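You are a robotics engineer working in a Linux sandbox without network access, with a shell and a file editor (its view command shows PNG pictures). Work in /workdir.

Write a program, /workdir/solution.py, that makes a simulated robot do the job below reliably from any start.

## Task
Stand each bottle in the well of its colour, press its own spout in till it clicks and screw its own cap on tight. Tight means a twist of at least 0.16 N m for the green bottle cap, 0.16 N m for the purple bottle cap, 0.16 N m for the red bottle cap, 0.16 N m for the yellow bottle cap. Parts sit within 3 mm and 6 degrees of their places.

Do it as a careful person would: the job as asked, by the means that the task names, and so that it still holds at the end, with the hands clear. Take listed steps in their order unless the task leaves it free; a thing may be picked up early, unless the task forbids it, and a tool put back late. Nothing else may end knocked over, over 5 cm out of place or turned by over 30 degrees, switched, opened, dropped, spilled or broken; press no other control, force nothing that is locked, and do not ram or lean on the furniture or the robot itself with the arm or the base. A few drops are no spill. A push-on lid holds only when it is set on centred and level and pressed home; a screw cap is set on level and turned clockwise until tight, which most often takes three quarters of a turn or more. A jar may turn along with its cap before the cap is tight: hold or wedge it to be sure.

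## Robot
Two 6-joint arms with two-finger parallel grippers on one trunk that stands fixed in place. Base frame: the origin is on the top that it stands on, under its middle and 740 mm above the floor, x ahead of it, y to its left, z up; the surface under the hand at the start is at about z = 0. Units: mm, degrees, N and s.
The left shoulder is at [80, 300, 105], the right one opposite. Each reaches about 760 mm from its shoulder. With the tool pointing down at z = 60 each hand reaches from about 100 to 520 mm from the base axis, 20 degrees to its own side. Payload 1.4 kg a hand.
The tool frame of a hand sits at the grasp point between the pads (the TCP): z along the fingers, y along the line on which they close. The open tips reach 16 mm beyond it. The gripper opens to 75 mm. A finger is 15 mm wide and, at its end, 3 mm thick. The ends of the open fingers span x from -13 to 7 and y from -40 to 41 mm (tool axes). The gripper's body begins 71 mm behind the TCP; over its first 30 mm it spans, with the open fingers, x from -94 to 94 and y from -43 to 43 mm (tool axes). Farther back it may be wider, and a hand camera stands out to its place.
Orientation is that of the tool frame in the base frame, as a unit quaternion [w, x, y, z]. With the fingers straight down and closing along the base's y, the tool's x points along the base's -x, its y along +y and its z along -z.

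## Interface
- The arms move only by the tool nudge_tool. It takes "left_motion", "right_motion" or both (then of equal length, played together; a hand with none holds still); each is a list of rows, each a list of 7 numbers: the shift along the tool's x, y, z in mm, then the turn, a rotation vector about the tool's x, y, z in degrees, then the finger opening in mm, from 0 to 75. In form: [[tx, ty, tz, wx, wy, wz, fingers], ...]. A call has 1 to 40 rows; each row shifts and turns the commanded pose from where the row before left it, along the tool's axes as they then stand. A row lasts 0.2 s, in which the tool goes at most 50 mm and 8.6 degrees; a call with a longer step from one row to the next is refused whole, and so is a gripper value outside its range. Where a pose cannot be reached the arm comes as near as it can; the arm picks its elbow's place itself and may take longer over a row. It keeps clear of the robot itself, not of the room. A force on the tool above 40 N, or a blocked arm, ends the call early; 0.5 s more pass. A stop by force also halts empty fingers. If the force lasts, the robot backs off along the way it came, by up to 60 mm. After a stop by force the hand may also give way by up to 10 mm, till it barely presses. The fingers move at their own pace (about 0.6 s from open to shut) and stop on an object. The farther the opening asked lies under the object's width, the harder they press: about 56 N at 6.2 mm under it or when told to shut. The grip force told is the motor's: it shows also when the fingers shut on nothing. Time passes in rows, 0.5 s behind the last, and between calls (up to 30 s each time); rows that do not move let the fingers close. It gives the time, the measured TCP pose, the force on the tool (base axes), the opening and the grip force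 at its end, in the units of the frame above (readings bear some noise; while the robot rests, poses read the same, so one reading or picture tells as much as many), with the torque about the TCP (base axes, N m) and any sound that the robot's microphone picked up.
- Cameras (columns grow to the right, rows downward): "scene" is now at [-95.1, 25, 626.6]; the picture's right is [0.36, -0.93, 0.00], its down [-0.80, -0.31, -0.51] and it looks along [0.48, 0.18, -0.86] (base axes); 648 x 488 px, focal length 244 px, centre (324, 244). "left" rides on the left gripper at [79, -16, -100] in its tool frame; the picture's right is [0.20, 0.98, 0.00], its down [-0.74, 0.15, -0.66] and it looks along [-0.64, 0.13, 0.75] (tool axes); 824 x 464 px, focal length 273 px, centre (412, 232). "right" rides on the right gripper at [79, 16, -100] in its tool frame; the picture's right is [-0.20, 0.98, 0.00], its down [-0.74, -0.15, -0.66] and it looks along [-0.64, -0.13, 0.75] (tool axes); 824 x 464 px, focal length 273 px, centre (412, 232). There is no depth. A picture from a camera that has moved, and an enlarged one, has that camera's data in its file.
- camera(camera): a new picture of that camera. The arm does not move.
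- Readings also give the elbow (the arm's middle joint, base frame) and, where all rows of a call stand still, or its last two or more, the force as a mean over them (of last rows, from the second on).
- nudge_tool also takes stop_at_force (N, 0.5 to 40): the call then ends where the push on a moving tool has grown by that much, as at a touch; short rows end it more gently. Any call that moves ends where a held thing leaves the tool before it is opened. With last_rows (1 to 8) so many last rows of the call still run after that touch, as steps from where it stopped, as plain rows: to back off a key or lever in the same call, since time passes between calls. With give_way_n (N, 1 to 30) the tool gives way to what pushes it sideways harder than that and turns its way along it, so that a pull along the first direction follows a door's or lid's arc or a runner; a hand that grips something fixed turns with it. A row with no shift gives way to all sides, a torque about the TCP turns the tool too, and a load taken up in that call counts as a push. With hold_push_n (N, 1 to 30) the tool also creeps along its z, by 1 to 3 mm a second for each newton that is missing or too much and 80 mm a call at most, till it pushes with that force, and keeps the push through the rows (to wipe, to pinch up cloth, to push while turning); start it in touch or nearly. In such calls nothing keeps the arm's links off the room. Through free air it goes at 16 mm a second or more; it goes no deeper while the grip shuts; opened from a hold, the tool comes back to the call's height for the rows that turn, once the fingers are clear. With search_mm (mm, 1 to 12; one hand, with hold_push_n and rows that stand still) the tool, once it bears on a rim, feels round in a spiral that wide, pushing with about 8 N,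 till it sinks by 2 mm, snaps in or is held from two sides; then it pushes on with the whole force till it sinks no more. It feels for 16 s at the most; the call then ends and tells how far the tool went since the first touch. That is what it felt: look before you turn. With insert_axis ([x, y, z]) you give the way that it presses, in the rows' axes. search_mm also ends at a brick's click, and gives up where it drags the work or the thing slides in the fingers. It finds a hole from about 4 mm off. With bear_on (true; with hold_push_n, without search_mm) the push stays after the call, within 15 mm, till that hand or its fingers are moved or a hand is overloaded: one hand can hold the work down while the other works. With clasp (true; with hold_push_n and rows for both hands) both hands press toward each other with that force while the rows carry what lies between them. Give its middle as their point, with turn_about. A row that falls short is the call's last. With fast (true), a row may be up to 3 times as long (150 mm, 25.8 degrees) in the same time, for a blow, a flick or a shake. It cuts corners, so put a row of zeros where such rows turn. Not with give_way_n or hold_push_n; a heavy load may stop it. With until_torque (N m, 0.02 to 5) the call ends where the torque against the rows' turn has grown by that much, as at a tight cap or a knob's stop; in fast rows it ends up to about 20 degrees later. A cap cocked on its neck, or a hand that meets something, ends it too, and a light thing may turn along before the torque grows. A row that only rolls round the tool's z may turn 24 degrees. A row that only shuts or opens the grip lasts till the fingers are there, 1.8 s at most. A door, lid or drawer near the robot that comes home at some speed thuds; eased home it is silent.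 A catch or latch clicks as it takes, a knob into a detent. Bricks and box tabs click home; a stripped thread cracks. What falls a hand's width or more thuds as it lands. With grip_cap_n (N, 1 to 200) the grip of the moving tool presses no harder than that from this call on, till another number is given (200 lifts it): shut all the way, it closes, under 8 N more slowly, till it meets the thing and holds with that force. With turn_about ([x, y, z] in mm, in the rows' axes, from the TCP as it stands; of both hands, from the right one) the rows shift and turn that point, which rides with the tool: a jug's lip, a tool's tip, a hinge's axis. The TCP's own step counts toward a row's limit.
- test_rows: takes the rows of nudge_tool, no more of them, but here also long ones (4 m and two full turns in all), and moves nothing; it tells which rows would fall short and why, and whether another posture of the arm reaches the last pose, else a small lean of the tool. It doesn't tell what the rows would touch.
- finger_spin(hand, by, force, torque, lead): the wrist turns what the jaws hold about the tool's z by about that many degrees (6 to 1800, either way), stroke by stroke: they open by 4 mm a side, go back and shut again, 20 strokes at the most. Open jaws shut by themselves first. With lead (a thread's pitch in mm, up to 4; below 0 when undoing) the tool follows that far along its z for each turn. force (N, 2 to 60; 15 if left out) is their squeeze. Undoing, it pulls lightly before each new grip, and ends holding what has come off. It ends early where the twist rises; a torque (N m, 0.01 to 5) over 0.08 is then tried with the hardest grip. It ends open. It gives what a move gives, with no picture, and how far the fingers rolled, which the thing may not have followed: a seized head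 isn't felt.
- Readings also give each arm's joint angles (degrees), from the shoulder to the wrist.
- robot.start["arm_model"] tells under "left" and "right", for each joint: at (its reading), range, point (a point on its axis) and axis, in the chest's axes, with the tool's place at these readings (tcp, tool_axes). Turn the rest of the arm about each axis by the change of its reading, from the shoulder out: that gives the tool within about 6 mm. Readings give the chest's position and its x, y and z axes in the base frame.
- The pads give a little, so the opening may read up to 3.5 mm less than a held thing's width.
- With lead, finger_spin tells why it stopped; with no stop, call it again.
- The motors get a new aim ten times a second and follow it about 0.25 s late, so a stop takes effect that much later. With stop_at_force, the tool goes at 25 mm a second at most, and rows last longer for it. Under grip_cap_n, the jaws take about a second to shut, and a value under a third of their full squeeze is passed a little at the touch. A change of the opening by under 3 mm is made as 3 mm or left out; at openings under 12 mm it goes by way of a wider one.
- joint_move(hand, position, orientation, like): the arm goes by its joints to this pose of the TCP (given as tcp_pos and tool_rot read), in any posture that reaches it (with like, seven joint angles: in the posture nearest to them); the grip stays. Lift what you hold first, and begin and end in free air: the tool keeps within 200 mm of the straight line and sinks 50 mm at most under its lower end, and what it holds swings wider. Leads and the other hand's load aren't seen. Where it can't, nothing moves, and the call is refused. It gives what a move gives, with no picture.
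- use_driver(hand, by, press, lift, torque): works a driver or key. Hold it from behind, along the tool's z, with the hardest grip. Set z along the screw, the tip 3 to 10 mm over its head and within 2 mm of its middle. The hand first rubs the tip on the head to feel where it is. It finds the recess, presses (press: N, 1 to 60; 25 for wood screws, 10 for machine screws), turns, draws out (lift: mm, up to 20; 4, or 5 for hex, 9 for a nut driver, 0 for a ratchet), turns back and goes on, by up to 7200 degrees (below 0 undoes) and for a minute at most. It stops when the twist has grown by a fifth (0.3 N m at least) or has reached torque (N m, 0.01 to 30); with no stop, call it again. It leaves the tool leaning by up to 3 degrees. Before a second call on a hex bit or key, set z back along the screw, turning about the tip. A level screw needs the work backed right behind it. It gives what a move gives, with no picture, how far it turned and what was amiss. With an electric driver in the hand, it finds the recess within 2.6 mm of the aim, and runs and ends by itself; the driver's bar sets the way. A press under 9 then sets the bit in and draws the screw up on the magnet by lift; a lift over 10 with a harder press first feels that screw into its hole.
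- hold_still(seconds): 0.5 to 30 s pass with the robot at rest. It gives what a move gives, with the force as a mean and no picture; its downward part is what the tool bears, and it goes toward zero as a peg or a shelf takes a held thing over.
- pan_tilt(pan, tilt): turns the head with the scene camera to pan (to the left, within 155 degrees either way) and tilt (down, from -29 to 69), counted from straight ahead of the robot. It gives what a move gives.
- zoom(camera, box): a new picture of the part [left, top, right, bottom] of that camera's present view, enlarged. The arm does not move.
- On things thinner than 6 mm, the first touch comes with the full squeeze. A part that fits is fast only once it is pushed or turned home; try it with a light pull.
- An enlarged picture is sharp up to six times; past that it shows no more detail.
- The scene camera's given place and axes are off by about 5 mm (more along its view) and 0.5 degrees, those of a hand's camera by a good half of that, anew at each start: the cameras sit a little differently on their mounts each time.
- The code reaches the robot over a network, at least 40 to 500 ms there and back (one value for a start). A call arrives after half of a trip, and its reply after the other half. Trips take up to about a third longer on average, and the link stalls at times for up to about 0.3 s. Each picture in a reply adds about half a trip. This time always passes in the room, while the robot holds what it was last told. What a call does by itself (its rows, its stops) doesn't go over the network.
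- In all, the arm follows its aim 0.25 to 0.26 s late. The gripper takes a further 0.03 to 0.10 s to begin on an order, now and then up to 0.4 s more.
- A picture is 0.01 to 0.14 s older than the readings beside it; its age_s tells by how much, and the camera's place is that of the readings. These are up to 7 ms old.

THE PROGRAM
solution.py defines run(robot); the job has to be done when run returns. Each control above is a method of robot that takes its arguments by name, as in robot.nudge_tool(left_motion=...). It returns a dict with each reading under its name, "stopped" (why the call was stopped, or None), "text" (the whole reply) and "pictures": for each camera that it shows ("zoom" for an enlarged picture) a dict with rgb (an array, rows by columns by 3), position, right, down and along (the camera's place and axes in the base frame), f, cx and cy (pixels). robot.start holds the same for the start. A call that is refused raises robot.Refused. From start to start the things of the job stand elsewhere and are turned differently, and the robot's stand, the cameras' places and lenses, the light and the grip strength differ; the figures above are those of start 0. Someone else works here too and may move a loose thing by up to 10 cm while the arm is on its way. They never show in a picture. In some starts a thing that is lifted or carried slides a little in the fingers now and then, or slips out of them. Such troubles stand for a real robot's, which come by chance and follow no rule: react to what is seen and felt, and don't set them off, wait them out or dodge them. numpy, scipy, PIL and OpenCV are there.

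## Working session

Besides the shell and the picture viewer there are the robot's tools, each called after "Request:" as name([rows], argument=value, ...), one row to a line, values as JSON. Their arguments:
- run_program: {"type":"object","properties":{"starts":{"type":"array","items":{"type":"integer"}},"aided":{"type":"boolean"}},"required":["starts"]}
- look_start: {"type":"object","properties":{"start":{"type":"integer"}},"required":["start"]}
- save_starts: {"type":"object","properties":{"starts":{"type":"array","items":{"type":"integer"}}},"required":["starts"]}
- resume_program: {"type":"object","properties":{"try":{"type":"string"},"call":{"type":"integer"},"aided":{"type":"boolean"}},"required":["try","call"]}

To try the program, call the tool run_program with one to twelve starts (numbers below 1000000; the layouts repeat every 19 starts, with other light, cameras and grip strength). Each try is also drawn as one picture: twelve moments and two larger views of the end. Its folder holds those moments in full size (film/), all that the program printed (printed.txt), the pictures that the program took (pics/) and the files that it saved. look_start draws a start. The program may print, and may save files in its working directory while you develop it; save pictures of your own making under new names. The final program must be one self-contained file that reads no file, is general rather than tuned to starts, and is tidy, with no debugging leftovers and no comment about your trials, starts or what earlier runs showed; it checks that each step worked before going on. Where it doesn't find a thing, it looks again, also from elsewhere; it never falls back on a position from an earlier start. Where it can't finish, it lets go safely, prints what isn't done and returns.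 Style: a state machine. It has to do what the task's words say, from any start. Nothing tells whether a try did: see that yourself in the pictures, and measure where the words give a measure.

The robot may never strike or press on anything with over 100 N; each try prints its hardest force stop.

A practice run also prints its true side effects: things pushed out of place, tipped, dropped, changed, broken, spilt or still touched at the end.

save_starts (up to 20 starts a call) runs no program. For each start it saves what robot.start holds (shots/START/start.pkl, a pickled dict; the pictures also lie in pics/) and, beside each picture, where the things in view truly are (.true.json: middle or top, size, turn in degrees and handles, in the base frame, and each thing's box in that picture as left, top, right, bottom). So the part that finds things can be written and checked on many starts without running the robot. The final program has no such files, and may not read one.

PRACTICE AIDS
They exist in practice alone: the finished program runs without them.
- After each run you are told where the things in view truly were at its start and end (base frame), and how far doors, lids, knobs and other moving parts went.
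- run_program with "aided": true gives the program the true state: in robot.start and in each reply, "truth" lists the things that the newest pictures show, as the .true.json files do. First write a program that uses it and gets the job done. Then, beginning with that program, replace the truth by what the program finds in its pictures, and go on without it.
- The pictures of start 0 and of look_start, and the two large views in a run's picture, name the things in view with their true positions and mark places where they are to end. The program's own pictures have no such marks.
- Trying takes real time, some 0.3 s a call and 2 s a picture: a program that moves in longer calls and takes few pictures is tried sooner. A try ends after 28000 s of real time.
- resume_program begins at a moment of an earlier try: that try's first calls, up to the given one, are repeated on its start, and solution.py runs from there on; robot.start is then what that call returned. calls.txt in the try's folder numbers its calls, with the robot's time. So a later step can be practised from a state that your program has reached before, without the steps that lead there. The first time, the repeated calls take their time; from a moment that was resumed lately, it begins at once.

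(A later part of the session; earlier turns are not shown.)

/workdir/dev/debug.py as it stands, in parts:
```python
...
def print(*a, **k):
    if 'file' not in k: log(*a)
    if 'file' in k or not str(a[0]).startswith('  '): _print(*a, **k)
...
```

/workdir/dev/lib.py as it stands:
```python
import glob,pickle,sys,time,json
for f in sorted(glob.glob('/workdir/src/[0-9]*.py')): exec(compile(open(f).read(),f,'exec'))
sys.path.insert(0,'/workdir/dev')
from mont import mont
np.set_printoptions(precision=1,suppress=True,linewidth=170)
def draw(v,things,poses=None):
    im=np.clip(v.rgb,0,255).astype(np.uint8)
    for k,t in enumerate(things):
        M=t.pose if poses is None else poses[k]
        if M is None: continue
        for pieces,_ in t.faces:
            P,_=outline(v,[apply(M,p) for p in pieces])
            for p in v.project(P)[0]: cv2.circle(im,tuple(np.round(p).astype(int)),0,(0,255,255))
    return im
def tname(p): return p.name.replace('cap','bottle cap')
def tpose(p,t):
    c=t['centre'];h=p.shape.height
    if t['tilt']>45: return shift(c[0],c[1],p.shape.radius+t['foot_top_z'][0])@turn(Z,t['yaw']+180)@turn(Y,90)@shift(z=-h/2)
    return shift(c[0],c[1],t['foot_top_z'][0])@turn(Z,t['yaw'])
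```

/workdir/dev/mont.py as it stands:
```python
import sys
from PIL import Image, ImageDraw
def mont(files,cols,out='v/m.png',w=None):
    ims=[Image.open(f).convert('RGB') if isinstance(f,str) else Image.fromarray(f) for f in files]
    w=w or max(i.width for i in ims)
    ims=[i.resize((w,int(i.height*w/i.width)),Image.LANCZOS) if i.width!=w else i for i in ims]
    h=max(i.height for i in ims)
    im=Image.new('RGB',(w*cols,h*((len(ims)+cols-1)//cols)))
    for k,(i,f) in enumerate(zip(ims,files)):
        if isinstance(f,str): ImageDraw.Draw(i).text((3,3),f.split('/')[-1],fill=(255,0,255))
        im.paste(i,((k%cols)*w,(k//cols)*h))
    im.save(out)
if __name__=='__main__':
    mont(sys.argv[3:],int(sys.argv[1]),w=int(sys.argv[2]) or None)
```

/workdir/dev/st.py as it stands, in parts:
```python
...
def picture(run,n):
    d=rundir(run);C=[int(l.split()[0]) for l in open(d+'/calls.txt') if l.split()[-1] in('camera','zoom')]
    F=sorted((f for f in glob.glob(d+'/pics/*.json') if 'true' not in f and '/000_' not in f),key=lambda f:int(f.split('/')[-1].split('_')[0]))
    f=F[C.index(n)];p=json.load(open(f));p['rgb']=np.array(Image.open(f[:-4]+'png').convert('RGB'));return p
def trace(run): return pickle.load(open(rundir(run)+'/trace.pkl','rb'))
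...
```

```bash
cd /workdir; sed -n 76,185p src/60_planner.py
```

```text
    def clearances(self, q, opening):
        """For each posture, the gap to the things and the robot itself, and the gap to the table."""
        frames = self.arm.frames(q)
        hand = hand_spheres(self.arm.sign, opening)
        if self.load is not None:
            points = skin(self.load.shape)
            hand = np.vstack([hand, np.column_stack([apply(self.load.held, points[:, :3]), points[:, 3]])])
        spheres = (*LINK_SPHERES, hand)
        centres = np.concatenate([apply(frame, group[:, :3]) for frame, group in zip(frames, spheres)], 1)
        radii = np.vstack(spheres)[:, 3]
        beside = apply(inv(frames[0]) @ frames[3], hand[:, :3])
        beside[..., Z] -= np.clip(beside[..., Z], 0, 264)
        own = (norm(beside) - hand[:, 3] - 45 - OWN_GAP).min(1)
        return np.minimum(self.distances(centres, radii).min(1), own), (centres[..., Z] - radii).min(1)

    def gaps(self, q, opening):
        """For each posture, the least gap; far below 0 where it isn't allowed at all."""
        gaps = np.full(len(q), -99.0)
        allowed = joint_reserve(q) > -1
        if self.load is not None and self.load.kind == 'bottle':
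            allowed[allowed] = tilt(self.arm.tool(q[allowed]) @ self.load.held) < max(16, tilt(self.load.pose) + 5)
        if allowed.any():
            gaps[allowed] = np.minimum(*self.clearances(q[allowed], opening))
        return gaps

    def route(self, goal, opening, gap):
        """Joint-space corners of a free way to the goal, or None. Near its ends the gap may be less."""
        ends = np.array([np.clip(self.arm.q, LOWEST, HIGHEST), goal])
        end_gaps, end_places = self.gaps(ends, opening), self.arm.tool(ends)[:, :3, 3]
        if end_gaps[1] < 0:
            return None

        def free(q):
            away = norm(self.arm.tool(q)[:, None, :3, 3] - end_places)
            return self.gaps(q, opening) >= np.minimum(gap, (end_gaps - 1 + 0.15 * away).min(1))

        def joined(a, b):
            return free(np.linspace(a, b, int(norm((b - a) * JOINT_TRAVEL) / 10) + 3)).all()

        if joined(*ends):
            return ends[1:]
        for count in (60, 150, 300):
            shares = np.clip(RNG.uniform(-0.3, 1.3, (12 * count, 1)), 0, 1)
            spread = RNG.uniform(0.1, 1, shares.shape) * [14, 18, 22, 28, 22, 30] * (count / 60)**0.4
            nodes = ends[0] + shares * (ends[1] - ends[0])
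            nodes[::4, 1:5] = FOLDED[1:5]
            nodes += spread * (RNG.normal(size=spread.shape) - [0, 0.4, 0, 0, 0, 0])
            nodes = np.vstack([ends, nodes[free(nodes)][:count]])
            lengths = norm((nodes[:, None] - nodes) * JOINT_TRAVEL) + 25
            checked = set()
            for _ in range(2 * count):
                distance, before = dijkstra(lengths, indices=0, return_predecessors=True)
                if np.isinf(distance[1]):
                    break
                way = [1]
                while way[0]:
                    way.insert(0, before[way[0]])
                for a, b in zip(way, way[1:]):
                    if (a, b) not in checked and not joined(nodes[a], nodes[b]):
                        lengths[a, b] = lengths[b, a] = np.inf
                        break
                    checked.add((a, b))
                else:
                    return nodes[way[1:]]
        return None


class Hold:
    """A way to hold a part: the tool's pose in the part's frame, at each spin that comes to the same.

    The hand may come to it rolled; the part then tilts into the hold as the fingers close.
    """

    def __init__(self, width, tool, spins, cost=0.0, skew_cost=1 / 8, roll=0.0):
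        self.width, self.spins, self.cost, self.skew_cost, self.roll = width, spins, cost, skew_cost, roll
        self.held, self.tools = inv(tool), turn(Z, spins) @ tool @ turn(Z, roll)


def pinch(height, depth, lean, across=1.0):
    """The fingers close on a part's axis at a height, `depth` along them. A lean above 0 puts the camera low."""
    return shift(z=height) @ turn(Y, 180 - lean) @ shift(-across, 0, -depth)


def end_pinches(length, depth, across=1.0):
    return [shift(z=length / 2) @ turn(X, way) @ shift(-across, 0, -depth) for way in (90, -90)]


ANY_SPIN, SQUARE_SPINS = np.arange(0, 360, 15), np.arange(0, 360, 90)
# Rolled to one side, the camera clears the table with the hand nearly level, which reaches farthest.
FAR_REACHES = ((82, 70, 0), (82, 77, 0), (85, 80.6, 0), (85, 84.3, 18), (85, 84.3, -18), (85, 86.8, 25), (85, 86.8, -25))
FLAT_LEANS = np.array([-155, -150, -145, -140, -130, 130, 140, 145, 150, 155])

# Holds with which a part can be fitted, and further ones that serve only to lay it elsewhere.
HOLDS = {
    'bottle': [Hold(36, pinch(57, 0, lean, -2), SQUARE_SPINS, abs(lean - 25) / 30) for lean in range(-90, 91, 10)]
    + [Hold(21.5, turn(Z, spin) @ pinch(81, 9, lean), SQUARE_SPINS, 3 + abs(lean - 30) / 40)
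       for lean in range(10, 91, 10) for spin in range(0, 90, 15)],
    'spout': [Hold(20.4, pinch(15.5, 10, lean), ANY_SPIN, abs(lean - 65) / 25) for lean in range(0, 121, 10)]
    + [Hold(20.4, pinch(max(15.5, 9.2 - 0.14 * lean), 10, lean), ANY_SPIN, 2.5 + abs(lean + 55) / 20)
       for lean in range(-70, 0, 10)],
    'cap': [Hold(32, pinch(height, 5, lean), ANY_SPIN, cost + min(abs(lean - 60), 45 + abs(lean + 55)) / 30, skew_cost)
            for height, cost, skew_cost in ((29, 0, 1 / 2), (24, 0.3, 1 / 6)) for lean in range(-120, 121, 10)]}
SPARE_HOLDS = {
    'bottle': [Hold(21.5, turn(Z, spin) @ pinch(height, depth, lean), SQUARE_SPINS, cost, roll=roll)
               for height, lean, roll in FAR_REACHES for depth, cost in ((10, 4), (12, 5.5), (14, 8.5), (16, 14))
               for spin in range(0, 90, 6)],
    'spout': [Hold(20.4, pinch(14.5, depth, lean), ANY_SPIN, depth / 4)
              for lean in (*FLAT_LEANS, *(FLAT_LEANS + 180), -115, -95, -80) for depth in (11, 15)]
    + [Hold(10, pinch(21.5, 15, lean), ANY_SPIN, 4) for lean in range(-30, 31, 15)]
```

```bash
cd /workdir; cat dev/show.sh dev/st.py dev/x_drop.py dev/t_seq.py; ls runs/038_start6 | head -20; sh dev/show.sh 038_start6 170 | grep -v '  in \|  twist\|  step' | head -70
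```

```text
#!/bin/bash
# show.sh RUNPREFIX : condensed logs
for d in /workdir/runs/$1*; do echo "#### $d"; grep -v -E "\] fit |== (carry|choose|fit|grasp)|twist|step |SOUND heard snap|\]   (in|home|inspect|press) |^\[11\] found|held thing|until|torque" $d/log.txt | cut -c1-${2:-170}; done
exec(open('dev/lib.py').read())
from PIL import Image
class Rob:
    start=None
class U(pickle.Unpickler):
    def persistent_load(s,i): return Rob() if i=='R' else globals()[i[1]]
def rundir(run): return glob.glob(f'runs/{run}*')[0]
def load(run,n):
    d=rundir(run);f=[f for f in sorted(glob.glob(d+'/s[0-9]*.pkl')) if int(f.split('/')[-1][1:5])<=n][-1]
    return U(open(f,'rb')).load()[0]
def picture(run,n):
    d=rundir(run);C=[int(l.split()[0]) for l in open(d+'/calls.txt') if l.split()[-1] in('camera','zoom')]
    F=sorted((f for f in glob.glob(d+'/pics/*.json') if 'true' not in f and '/000_' not in f),key=lambda f:int(f.split('/')[-1].split('_')[0]))
    f=F[C.index(n)];p=json.load(open(f));p['rgb']=np.array(Image.open(f[:-4]+'png').convert('RGB'));return p
def trace(run): return pickle.load(open(rundir(run)+'/trace.pkl','rb'))
def handview(arm,p):
    arm.reading=camera_pose(p)@inv(arm.given_mount);v=View(p,arm.white,arm.pose@arm.mount)
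    v.wipe(v.labels,[(finger_pieces(arm.width,-50),DARK|PLAIN)],arm.pose,1);return v
def who(sp,q,op):
    arm=sp.arm;fr=arm.frames(q[None]);hand=hand_spheres(arm.sign,op)
    if sp.load is not None:
        p=skin(sp.load.shape);hand=np.vstack([hand,np.column_stack([apply(sp.load.held,p[:,:3]),p[:,3]])])
    sph=(*LINK_SPHERES,hand);C=np.concatenate([apply(f,g[:,:3]) for f,g in zip(fr,sph)],1);R=np.vstack(sph)[:,3]
    S=sp.solids
    for s in S:
        sp.solids=[s];d=sp.distances(C,R)[0]
        if d.min()<12: print('    solid',s[0][:3,3],np.array(s[1]),'gap',d.min().round(1),'sphere',np.vstack(sph)[d.argmin()])
    sp.solids=S;print('   q',q,'clear',np.ravel(sp.clearances(q[None],op)),'gaps',sp.gaps(q[None],op))
_follow = Arm.follow; DROPS = {}
def _fo(arm, path):
    job = G['job']; m = job and job.move
    if m and m.part.held is not None and arm is m.arm and job.holding():
        k = m.part.kind; DROPS[k] = DROPS.get(k, 0) + 1
        if DROPS[k] == 2:
            rows = arm.rows_through(path); n = max(1, int(len(rows) * np.random.default_rng(G['n']).uniform(0, 0.8)))
            arm.command(rows[:n]); w = arm.width
            arm.command([rows[n - 1]] * 3, w + 12); arm.command([rows[n - 1]] * 4, 0)
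            print('DROP', m.part.name, (arm.pose @ m.part.held)[:3, 3], arm.heard[-20:])
            raise Trouble('held thing left')
    return _follow(arm, path)
Arm.follow = _fo
exec(open('dev/t_plan.py').read().split("if __name__")[0])
for s in map(int,sys.argv[1:]):
    t0=time.time();w,arms=world(s);pl=Planner(w,arms);out=[]
    for a in arms: a.calibrated=True;a.parking=pl.parking(a)
    for _ in range(30):
        parts=w.due()
        if not parts: break
        m=pl.choose(parts)
        if not m: out.append('STUCK '+','.join(p.name for p in parts));break
        p,a=m.part,m.arm;p.tries+=1
        nominal=m.tool@inv(m.hold.tools[0]);sk=np.degrees(np.arccos(np.clip(nominal[:3,2]@p.pose[:3,2],-1,1)))
        far=np.vstack([a.joints(raised(m.tool,np.array([90,75,60]),b)) for b in(.5,1,1.5)])
        ok=(pl.space(a).gaps(far,OPEN)>10)&(far[:,2]>STRETCHED);sees=ok&a.sees(far,p.middle)
        tag=f'{p.colour[0]}{p.kind[0]}{a.side[0].upper()}{m.cost:.0f}'+('s' if m.goal is not None else '')+('k' if sk>1 else '')+('' if sees.any() else '?' if ok.any() else '!')
        if not sees.any(): tag+=str(len(lookouts(pl.space(a),[p.middle],35,12000,20)))
        if a.sign*a.joints(m.tool)[0]<-INWARD: tag+='IN'
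        if m.goal is not None: p.pose=m.goal
        else:
            w.place(p,np.eye(4));p.done=True
            if p.kind!='bottle':
                f=(pl.pressing if p.kind=='spout' else pl.screwing)(p)
                if not f: tag+='NOFINISH'
                p.pose=p.pose@shift(z=ENDS_AT[p.kind]-RESTS_AT[p.kind])
        out.append(tag)
    print(s,f'{time.time()-t0:.0f}s',' '.join(out),flush=True)
calls.txt
d0011_fit.jpg
d0012_fit.jpg
d0015_fit.jpg
d0017_fit.jpg
d0019_fit.jpg
d0021_fit.jpg
d0023_fit.jpg
d0025_fit.jpg
d0027_fit.jpg
d0030_fit.jpg
d0032_fit.jpg
d0034_fit.jpg
d0036_fit.jpg
d0038_fit.jpg
d0040_fit.jpg
d0042_fit.jpg
d0044_fit.jpg
d0047_fit.jpg
d0060_fit.jpg
#### /workdir/runs/038_start6
[0] == fold t=0 cpu=1
[2] == survey t=8 cpu=1
[12] == calibrate t=0 cpu=7
[27] == calibrate t=0 cpu=12
[42] == approach red bottle left  cost 2.1 w36 o50.0 pitch 70 t=0 cpu=19
[61] == recover t=132 cpu=20
[67] found red bottle [522.8 297.1  18. ] tilt 90 ev 0.00
[67] == approach purple bottle left  cost 2.1 w36 o50.0 pitch 70 t=0 cpu=23
[92] DROP purple bottle [487.7 105.9  53.1] 
[92] == recover t=180 cpu=24
[95] found purple bottle [491.6  99.3  44. ] tilt 0 ev 0.00
[97] == approach yellow bottle left  cost 2.1 w36 o50.0 pitch 70 t=0 cpu=26
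[143] == approach purple bottle left  cost 2.2 w36 o50.0 pitch 70 t=0 cpu=31
[187] == approach green bottle left  cost 2.2 w36 o50.0 pitch 70 t=0 cpu=35
[232] == approach green cap left stage cost 7.0 w32 o46.0 pitch 80 t=0 cpu=48
[254] == lay_down t=423 cpu=53
[267] choose: no way to take the red bottle
[267] == recover t=0 cpu=58
[268] found red bottle [523. 297.  18.] tilt 90 ev 0.00
[268] choose: no way to take the red bottle
[268] == recover t=0 cpu=61
[269] found red bottle [522.9 297.   18. ] tilt 90 ev 0.00
[269] choose: no way to take the red bottle
[269] == recover t=0 cpu=64
[270] found red bottle [522.9 297.   18. ] tilt 90 ev 0.00
[270] choose: no way to take the red bottle
[270] == recover t=0 cpu=67
[271] found red bottle [523. 297.  18.] tilt 90 ev 0.00
[271] choose: no way to take the red bottle
[271] == recover t=0 cpu=70
[272] found red bottle [523. 297.  18.] tilt 90 ev 0.00
[272] choose: no way to take the red bottle
[272] == recover t=0 cpu=74
[273] found red bottle [522.9 297.   18. ] tilt 90 ev 0.00
[273] == approach yellow spout right  cost 4.8 w20.4 o34.4 pitch 70 t=0 cpu=74
[309]   wiggled [-1.5 -0.5  2.2] [-0.9, -0.4, 0.0]
[314] == press t=0 cpu=76
[342] == approach purple spout right  cost 5.2 w20.4 o34.4 pitch 80 t=0 cpu=78
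[364] DROP purple spout [327.3 -36.9  99.5] 
[364] == recover t=599 cpu=80
[367] changed red cap [362.9 -83.1  15.8] [411.1 -88.7  16. ] dot 1.0 ev 1.37
[367] found purple spout [334.1 -44.1  10.3] tilt 90 ev 0.00
[369] == approach purple spout right  cost 5.1 w20.4 o34.4 pitch 80 t=0 cpu=81
[385] grasp: the fingers closed to 0.0 mm on the purple spout
[385] == recover t=633 cpu=82
[390] == approach purple spout right  cost 8.2 w20.4 o34.4 pitch 80 t=0 cpu=83
[395] found purple spout [  69.7 -188.7   10.3] tilt 90 ev 0.00
[395] == approach green spout left  cost 11.2 w20.4 o36.4 pitch 40 t=0 cpu=84
[399] changed green spout [ 299.2 -222.7   10.3] [ 304.8 -223.2   10.3] dot -1.0 ev 0.00
[402] == approach green spout right stage cost 8.8 w20.4 o34.4 pitch 70 t=0 cpu=88
[404] changed green spout [ 300.8 -222.    10.3] [ 301.  -223.2   10.3] dot -1.0 ev 0.00
[418] == lay_down t=720 cpu=94
[434] == approach green spout left  cost 4.1 w20.4 o34.4 pitch 70 t=0 cpu=96
[473] == press t=0 cpu=98
[493] choose: no way to take the purple spout
[493] == recover t=0 cpu=104
[494] found purple spout [  69.7 -188.6   10.3] tilt 90 ev 0.00
[494] choose: no way to take the purple spout
[494] == recover t=0 cpu=109
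[495] found purple spout [  69.7 -188.6   10.3] tilt 90 ev 0.00
[495] choose: no way to take the purple spout
[495] == recover t=0 cpu=113
[496] found purple spout [  69.7 -188.6   10.3] tilt 90 ev 0.00
[496] choose: no way to take the purple spout
[496] == recover t=0 cpu=118
[497] found purple spout [  69.7 -188.6   10.3] tilt 90 ev 0.00
[497] choose: no way to take the purple spout
[497] == recover t=0 cpu=122
[498] found purple spout [  69.6 -188.6   10.3] tilt 90 ev 0.00
```

```bash
cd /workdir; awk -F'[][]' '$2>=42 && $2<=67' runs/038_start6/log.txt | cut -c1-220; sed -n 50,68p runs/038_start6/calls.txt | cut -c1-200; echo; awk -F'[][]' '$2>=364 && $2<=395' runs/038_start6/log.txt | cut -c1-200
```

```text
[42] fit [-0.5  0.2 -0.6 -0.  -0.1  0. ] [0.7 0.8 0.6] rack:0.46 board:0.58 green bottle:0.51 purple bottle:0.62 red bottle:0.56 yellow bottle:0.46 green cap:0.83 purple cap:0.92 red cap:0.93 yellow cap:0.96 green spout:
[42] == approach red bottle left  cost 2.1 w36 o50.0 pitch 70 t=0 cpu=19
[44] fit [-0.3  0.4  0.1  0.  -0.   0. ] [0.5 0.5 0.6] rack:0.96 red bottle:0.95
[47] fit [-0.3 -0.3  0.1 -0.1  0.1 -0. ] [0.4 0.4 0.5] rack:0.97 red bottle:0.96
[47] == grasp red bottle left  cost 2.1 w36 o50.0 pitch 70 t=0 cpu=20
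[60] fit [-0. -0.  0.  0.  0.  0.] [0. 0. 0.] red bottle:0.62[ 0.2  0.2 -1.4]
[60] fit [-0. -0.  0.  0.  0.  0.] [0. 0. 0.] red bottle:0.63[ 0.   0.3 -1.4]
[60] fit [ 0. -0.  0.  0.  0.  0.] [0. 0. 0.] red bottle:0.62[-2.4  0.3 -7.7]
[60] fit [-0. -0. -0.  0. -0.  0.] [0. 0. 0.] red bottle:0.62[2.5 0.2 5. ]
[60] == carry t=0 cpu=20
[61] STOP stopped in row 5 (left hand): the held thing left the tool; the commanded pose is now the measured one []
[61] carry: the left arm was stopped: stopped in row 5 (left hand): the held thing left the tool; the commanded pose is now the measured one
[61] == recover t=132 cpu=20
[64] fit [0. 0. 0. 0. 0. 0.] [0.7 0.7 0.7] 
[64] == choose t=0 cpu=20
[67] fit [-0.1  0.2  0.2 -0.   0.  -0. ] [0.7 0.8 0.6] rack:0.49 board:0.56 green bottle:0.60 purple bottle:0.62 yellow bottle:0.46 green cap:0.84 purple cap:0.91 red cap:0.92 yellow cap:0.96 green spout:0.98 purple spou
[67] found red bottle [522.8 297.1  18. ] tilt 90 ev 0.00
[67] == approach purple bottle left  cost 2.1 w36 o50.0 pitch 70 t=0 cpu=23
50 118.9 s nudge_tool
51 119.9 s nudge_tool
52 120.9 s nudge_tool
53 122.2 s nudge_tool
54 123.2 s nudge_tool
55 124.2 s nudge_tool
56 125.3 s nudge_tool
57 126.3 s nudge_tool
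58 127.7 s nudge_tool
59 129.6 s nudge_tool
60 129.7 s zoom
61 131.6 s nudge_tool
62 133.2 s nudge_tool
63 135.1 s nudge_tool
64 135.2 s camera
65 141.3 s nudge_tool
66 142.2 s joint_move
67 142.3 s zoom
68 146.3 s nudge_tool

[364] DROP purple spout [327.3 -36.9  99.5] 
[364] carry: held thing left
[364] == recover t=599 cpu=80
[367] changed red cap [362.9 -83.1  15.8] [411.1 -88.7  16. ] dot 1.0 ev 1.37
[367] found purple spout [334.1 -44.1  10.3] tilt 90 ev 0.00
[367] fit [-0.3 -0.1  0.   0.   0.   0. ] [0.5 0.6 0.5] rack:0.33 purple cap:0.88 red cap:0.82 yellow cap:0.83 green spout:0.86 purple spout:0.73
[367] == choose t=0 cpu=80
[369] fit [ 0.3  0.   0.6 -0.   0.   0. ] [0.8 0.8 0.6] rack:0.48 board:0.65 green bottle:0.41 purple bottle:0.36 red bottle:0.55 yellow bottle:0.32 green cap:0.92 purple cap:0.87 red cap:0.87 yellow 
[369] == approach purple spout right  cost 5.1 w20.4 o34.4 pitch 80 t=0 cpu=81
[372] fit [ 0.6  0.2  0.7 -0.  -0.1 -0. ] [0.5 0.6 0.5] rack:0.90 yellow bottle:0.72 purple cap:0.50 red cap:0.86 yellow cap:0.84 green spout:0.60 purple spout:0.91
[375] fit [ 0.5 -0.  -0.1 -0.  -0.  -0. ] [0.5 0.5 0.6] rack:0.94 purple cap:0.96 purple spout:0.76
[375] == grasp purple spout right  cost 5.5 w20.4 o34.4 pitch 80 t=0 cpu=82
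[385] grasp: the fingers closed to 0.0 mm on the purple spout
[385] == recover t=633 cpu=82
[388] fit [-0.9  1.2  0.1 -0.   0.2  0.2] [0.4 0.4 0.5] rack:0.88 board:1.00 yellow bottle:0.98 purple cap:0.68 yellow cap:0.88
[388] == choose t=0 cpu=82
[390] fit [ 0.4  0.2  0.5 -0.   0.  -0. ] [0.7 0.8 0.6] rack:0.51 board:0.65 green bottle:0.40 purple bottle:0.40 red bottle:0.56 yellow bottle:0.34 green cap:0.94 purple cap:0.86 red cap:0.88 yellow 
[390] == approach purple spout right  cost 8.2 w20.4 o34.4 pitch 80 t=0 cpu=83
[393] fit [ 0.5 -0.6  0.1 -0.1 -0.  -0.1] [0.5 0.6 0.6] rack:0.86 board:0.99 yellow bottle:0.89 purple cap:0.48 red cap:0.67 yellow cap:0.81
[393] == choose t=0 cpu=83
[395] fit [ 0.3  0.2  0.9 -0.   0.1 -0. ] [0.7 0.8 0.6] rack:0.48 board:0.63 green bottle:0.41 purple bottle:0.36 red bottle:0.55 yellow bottle:0.30 green cap:0.92 purple cap:0.85 red cap:0.85 yellow 
[395] found purple spout [  69.7 -188.7   10.3] tilt 90 ev 0.00
[395] == approach green spout left  cost 11.2 w20.4 o36.4 pitch 40 t=0 cpu=84
```

```bash
cd /workdir; ls runs/038_start6/pics | head -60 | tr '\n' ' '; python - <<'E'
exec(open('dev/st.py').read())
for n in (47,60,64,67):
    p=picture('038_start6',n); Image.fromarray(p['rgb']).save(f'v/a{n}.png')
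E
python dev/mont.py 2 700 v/a47.png v/a60.png v/a64.png v/a67.png
```

```text
000_left.json 000_left.png 000_right.json 000_right.png 000_scene.json 000_scene.png 004_zoom.json 004_zoom.png 005_zoom.json 005_zoom.png 006_zoom.json 006_zoom.png 007_zoom.json 007_zoom.png 008_zoom.json 008_zoom.png 009_zoom.json 009_zoom.png 010_zoom.json 010_zoom.png 011_zoom.json 011_zoom.png 012_zoom.json 012_zoom.png 013_zoom.json 013_zoom.png 017_zoom.json 017_zoom.png 018_zoom.json 018_zoom.png 021_zoom.json 021_zoom.png 023_zoom.json 023_zoom.png 026_zoom.json 026_zoom.png 029_zoom.json 029_zoom.png 032_zoom.json 032_zoom.png 035_zoom.json 035_zoom.png 038_zoom.json 038_zoom.png 039_zoom.json 039_zoom.png 042_zoom.json 042_zoom.png 044_zoom.json 044_zoom.png 047_zoom.json 047_zoom.png 050_zoom.json 050_zoom.png 053_zoom.json 053_zoom.png 056_zoom.json 056_zoom.png 059_left.json 059_left.png 
```

View /workdir/v/m.png

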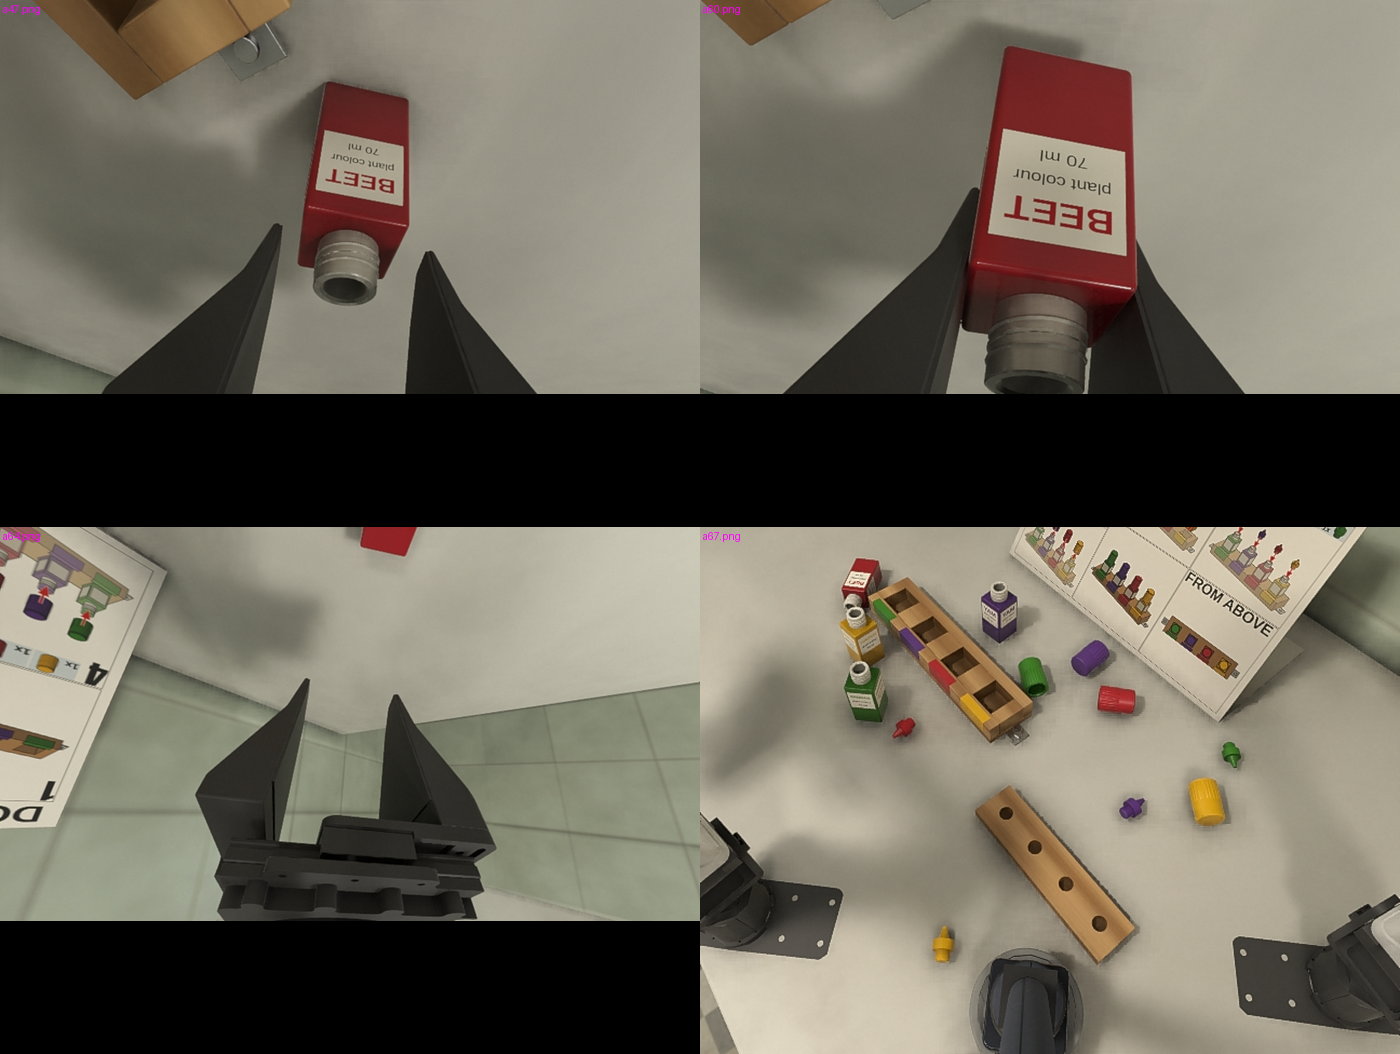

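```bash
cd /workdir; python - <<'E'
exec(open('dev/st.py').read())
for n in (372,375,388,390):
    p=picture('038_start6',n); Image.fromarray(p['rgb']).save(f'v/a{n}.png')
T=trace('038_start6'); print(type(T), len(T))
for t in T:
    if 375<=t[0]<=387: print(t[0], t[1], {k:v for k,v in t[-1].items() if k in('time','right_tcp_pos','right_force','right_grip_width','heard','stopped')} if isinstance(t[-1],dict) else t[-1])
E
python dev/mont.py 2 700 runs/038_start6/d0372_fit.jpg runs/038_start6/d0375_fit.jpg v/a388.png v/a390.png
```

```text
<class 'list'> 566
376 right {'stopped': None, 'time': 622.8, 'right_tcp_pos': [322.4, -26.9, 56.3], 'right_force': [3.2, 0.5, 0.0], 'right_grip_width': 35.0}
377 right {'stopped': None, 'time': 624.0, 'right_tcp_pos': [320.4, -26.9, 42.6], 'right_force': [0.4, 0.9, -0.3], 'right_grip_width': 35.0}
378 right {'stopped': None, 'time': 625.0, 'right_tcp_pos': [320.5, -26.1, 42.4], 'right_force': [-0.2, -1.6, 0.4], 'right_grip_width': 35.0}
379 right {'stopped': None, 'time': 626.1, 'right_tcp_pos': [321.0, -25.6, 40.4], 'right_force': [-0.6, -0.4, 0.2], 'right_grip_width': 35.0}
380 right {'stopped': None, 'time': 627.3, 'right_tcp_pos': [319.0, -23.4, 27.9], 'right_force': [-0.1, 0.0, 1.2], 'right_grip_width': 35.0}
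381 right {'stopped': None, 'time': 628.3, 'right_tcp_pos': [318.8, -23.3, 25.7], 'right_force': [-3.2, -3.0, 0.2], 'right_grip_width': 35.0}
382 right {'stopped': None, 'time': 629.4, 'right_tcp_pos': [319.3, -24.3, 26.0], 'right_force': [-1.3, -1.0, 0.3], 'right_grip_width': 35.0}
383 right {'stopped': None, 'time': 630.4, 'right_tcp_pos': [320.2, -24.0, 22.2], 'right_force': [0.4, -0.4, 1.0], 'right_grip_width': 35.0}
384 right {'stopped': None, 'time': 631.4, 'right_tcp_pos': [319.5, -23.9, 20.2], 'right_force': [0.1, -0.1, -0.1], 'right_grip_width': 35.0}
385 right {'stopped': None, 'time': 632.9, 'right_tcp_pos': [319.0, -24.0, 18.7], 'right_force': [0.3, 0.0, 0.6], 'right_grip_width': 0.0}
386 right {'stopped': None, 'time': 634.3, 'right_tcp_pos': [319.1, -24.1, 18.7], 'right_force': [0.7, 0.0, -1.0], 'right_grip_width': 34.0}
387 right {'stopped': None, 'time': 636.1, 'right_tcp_pos': [319.7, -25.4, 48.2], 'right_force': [-0.4, 0.4, -1.4], 'right_grip_width': 34.0}
```

View /workdir/v/m.png

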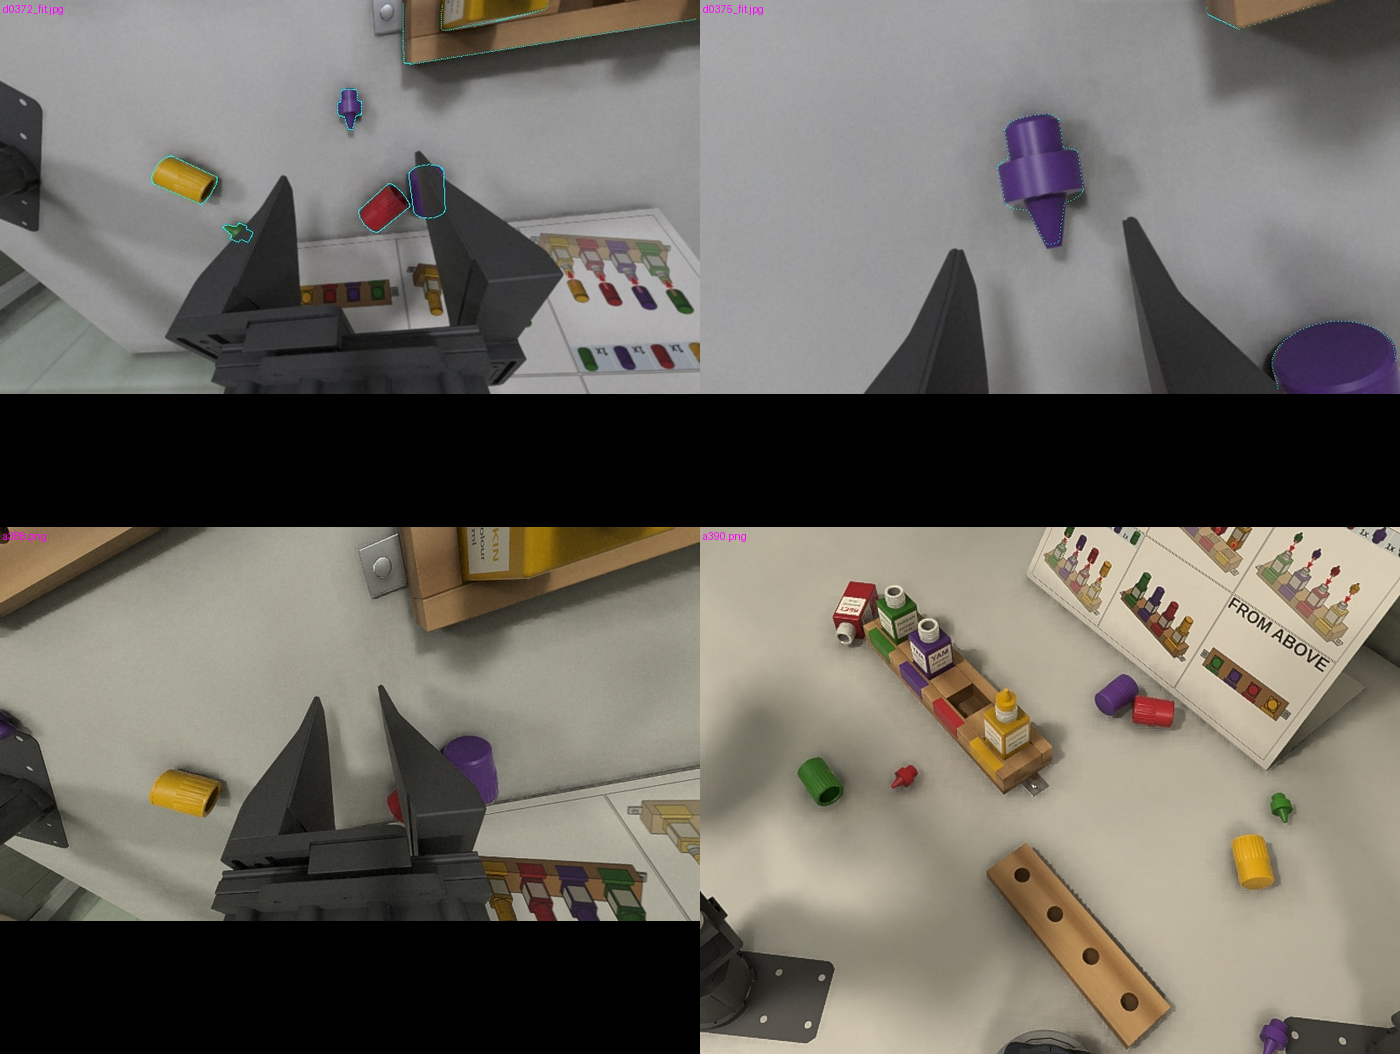

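```bash
cd /workdir; cat > solution.py <<'E'
def run(robot):
    robot.camera(camera='right')
    robot.zoom(camera='right', box=[290,150,530,285])
    robot.zoom(camera='scene', box=[300,200,516,363])
E
```

```text
(no output)
```

Request:
resume_program(try="038_start6", call=384)

```text
start 6: the program ran to its end; ended at 632 s after 3 calls; force stops 0; side effects: none; picture: runs/039_start6/film.png
truly, at the start (base frame, mm): green bottle middle [322.0, 231.0, 44.0], turned 0.0 degrees; purple bottle middle [478.0, 83.0, 44.0], turned -38.0 degrees; red bottle middle [545.0, 312.0, 44.0], turned 97.0 degrees; yellow bottle middle [409.0, 260.0, 44.0], turned 141.0 degrees; green spout middle [300.0, -222.0, 11.0], turned 7.0 degrees; green bottle cap middle [389.0, 27.0, 16.0], turned -162.0 degrees; purple spout middle [219.0, -102.0, 11.0], turned 131.0 degrees; purple bottle cap middle [429.0, -47.0, 16.0], turned -40.0 degrees; red spout middle [292.0, 182.0, 11.0], turned -36.0 degrees; red bottle cap middle [363.0, -82.0, 16.0], turned 87.0 degrees; yellow spout middle [52.0, 86.0, 11.0], turned -175.0 degrees; yellow bottle cap middle [232.0, -184.0, 16.0], turned 7.0 degrees; bottle leaflet middle [567.0, -130.0, 133.0], turned -134.0 degrees; spout board middle [140.0, -13.0, 8.0], turned -135.0 degrees
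truly, at the end (base frame, mm): green bottle middle [493.0, 226.0, 52.0], turned -45.0 degrees; purple bottle middle [442.0, 176.0, 52.0], turned -45.0 degrees; red bottle middle [526.0, 299.0, 18.0], turned 87.0 degrees; yellow bottle middle [339.0, 73.0, 52.0], turned 134.0 degrees; green spout middle [300.0, -222.0, 11.0], turned 7.0 degrees; green bottle cap middle [274.0, 267.0, 16.0], turned -45.0 degrees; purple spout middle [314.0, -19.0, 12.0], turned -172.0 degrees; purple bottle cap middle [431.0, -44.0, 16.0], turned 50.0 degrees; red spout middle [292.0, 182.0, 11.0], turned -36.0 degrees; red bottle cap middle [411.0, -87.0, 16.0], turned -4.0 degrees; yellow spout middle [339.0, 73.0, 102.0], turned -124.0 degrees; yellow bottle cap middle [232.0, -184.0, 16.0], turned 7.0 degrees; spout board middle [140.0, -13.0, 8.0], turned -135.0 degrees; bottle leaflet middle [567.0, -130.0, 133.0], turned -134.0 degrees
```

```bash
cd /workdir; ls runs/039_start6/pics | tail -8; python dev/mont.py 2 700 $(ls runs/039_start6/pics/*.png | tail -3)
```

```text
431_right.json
431_right.png
432_zoom.json
432_zoom.png
433_zoom.json
433_zoom.png
```

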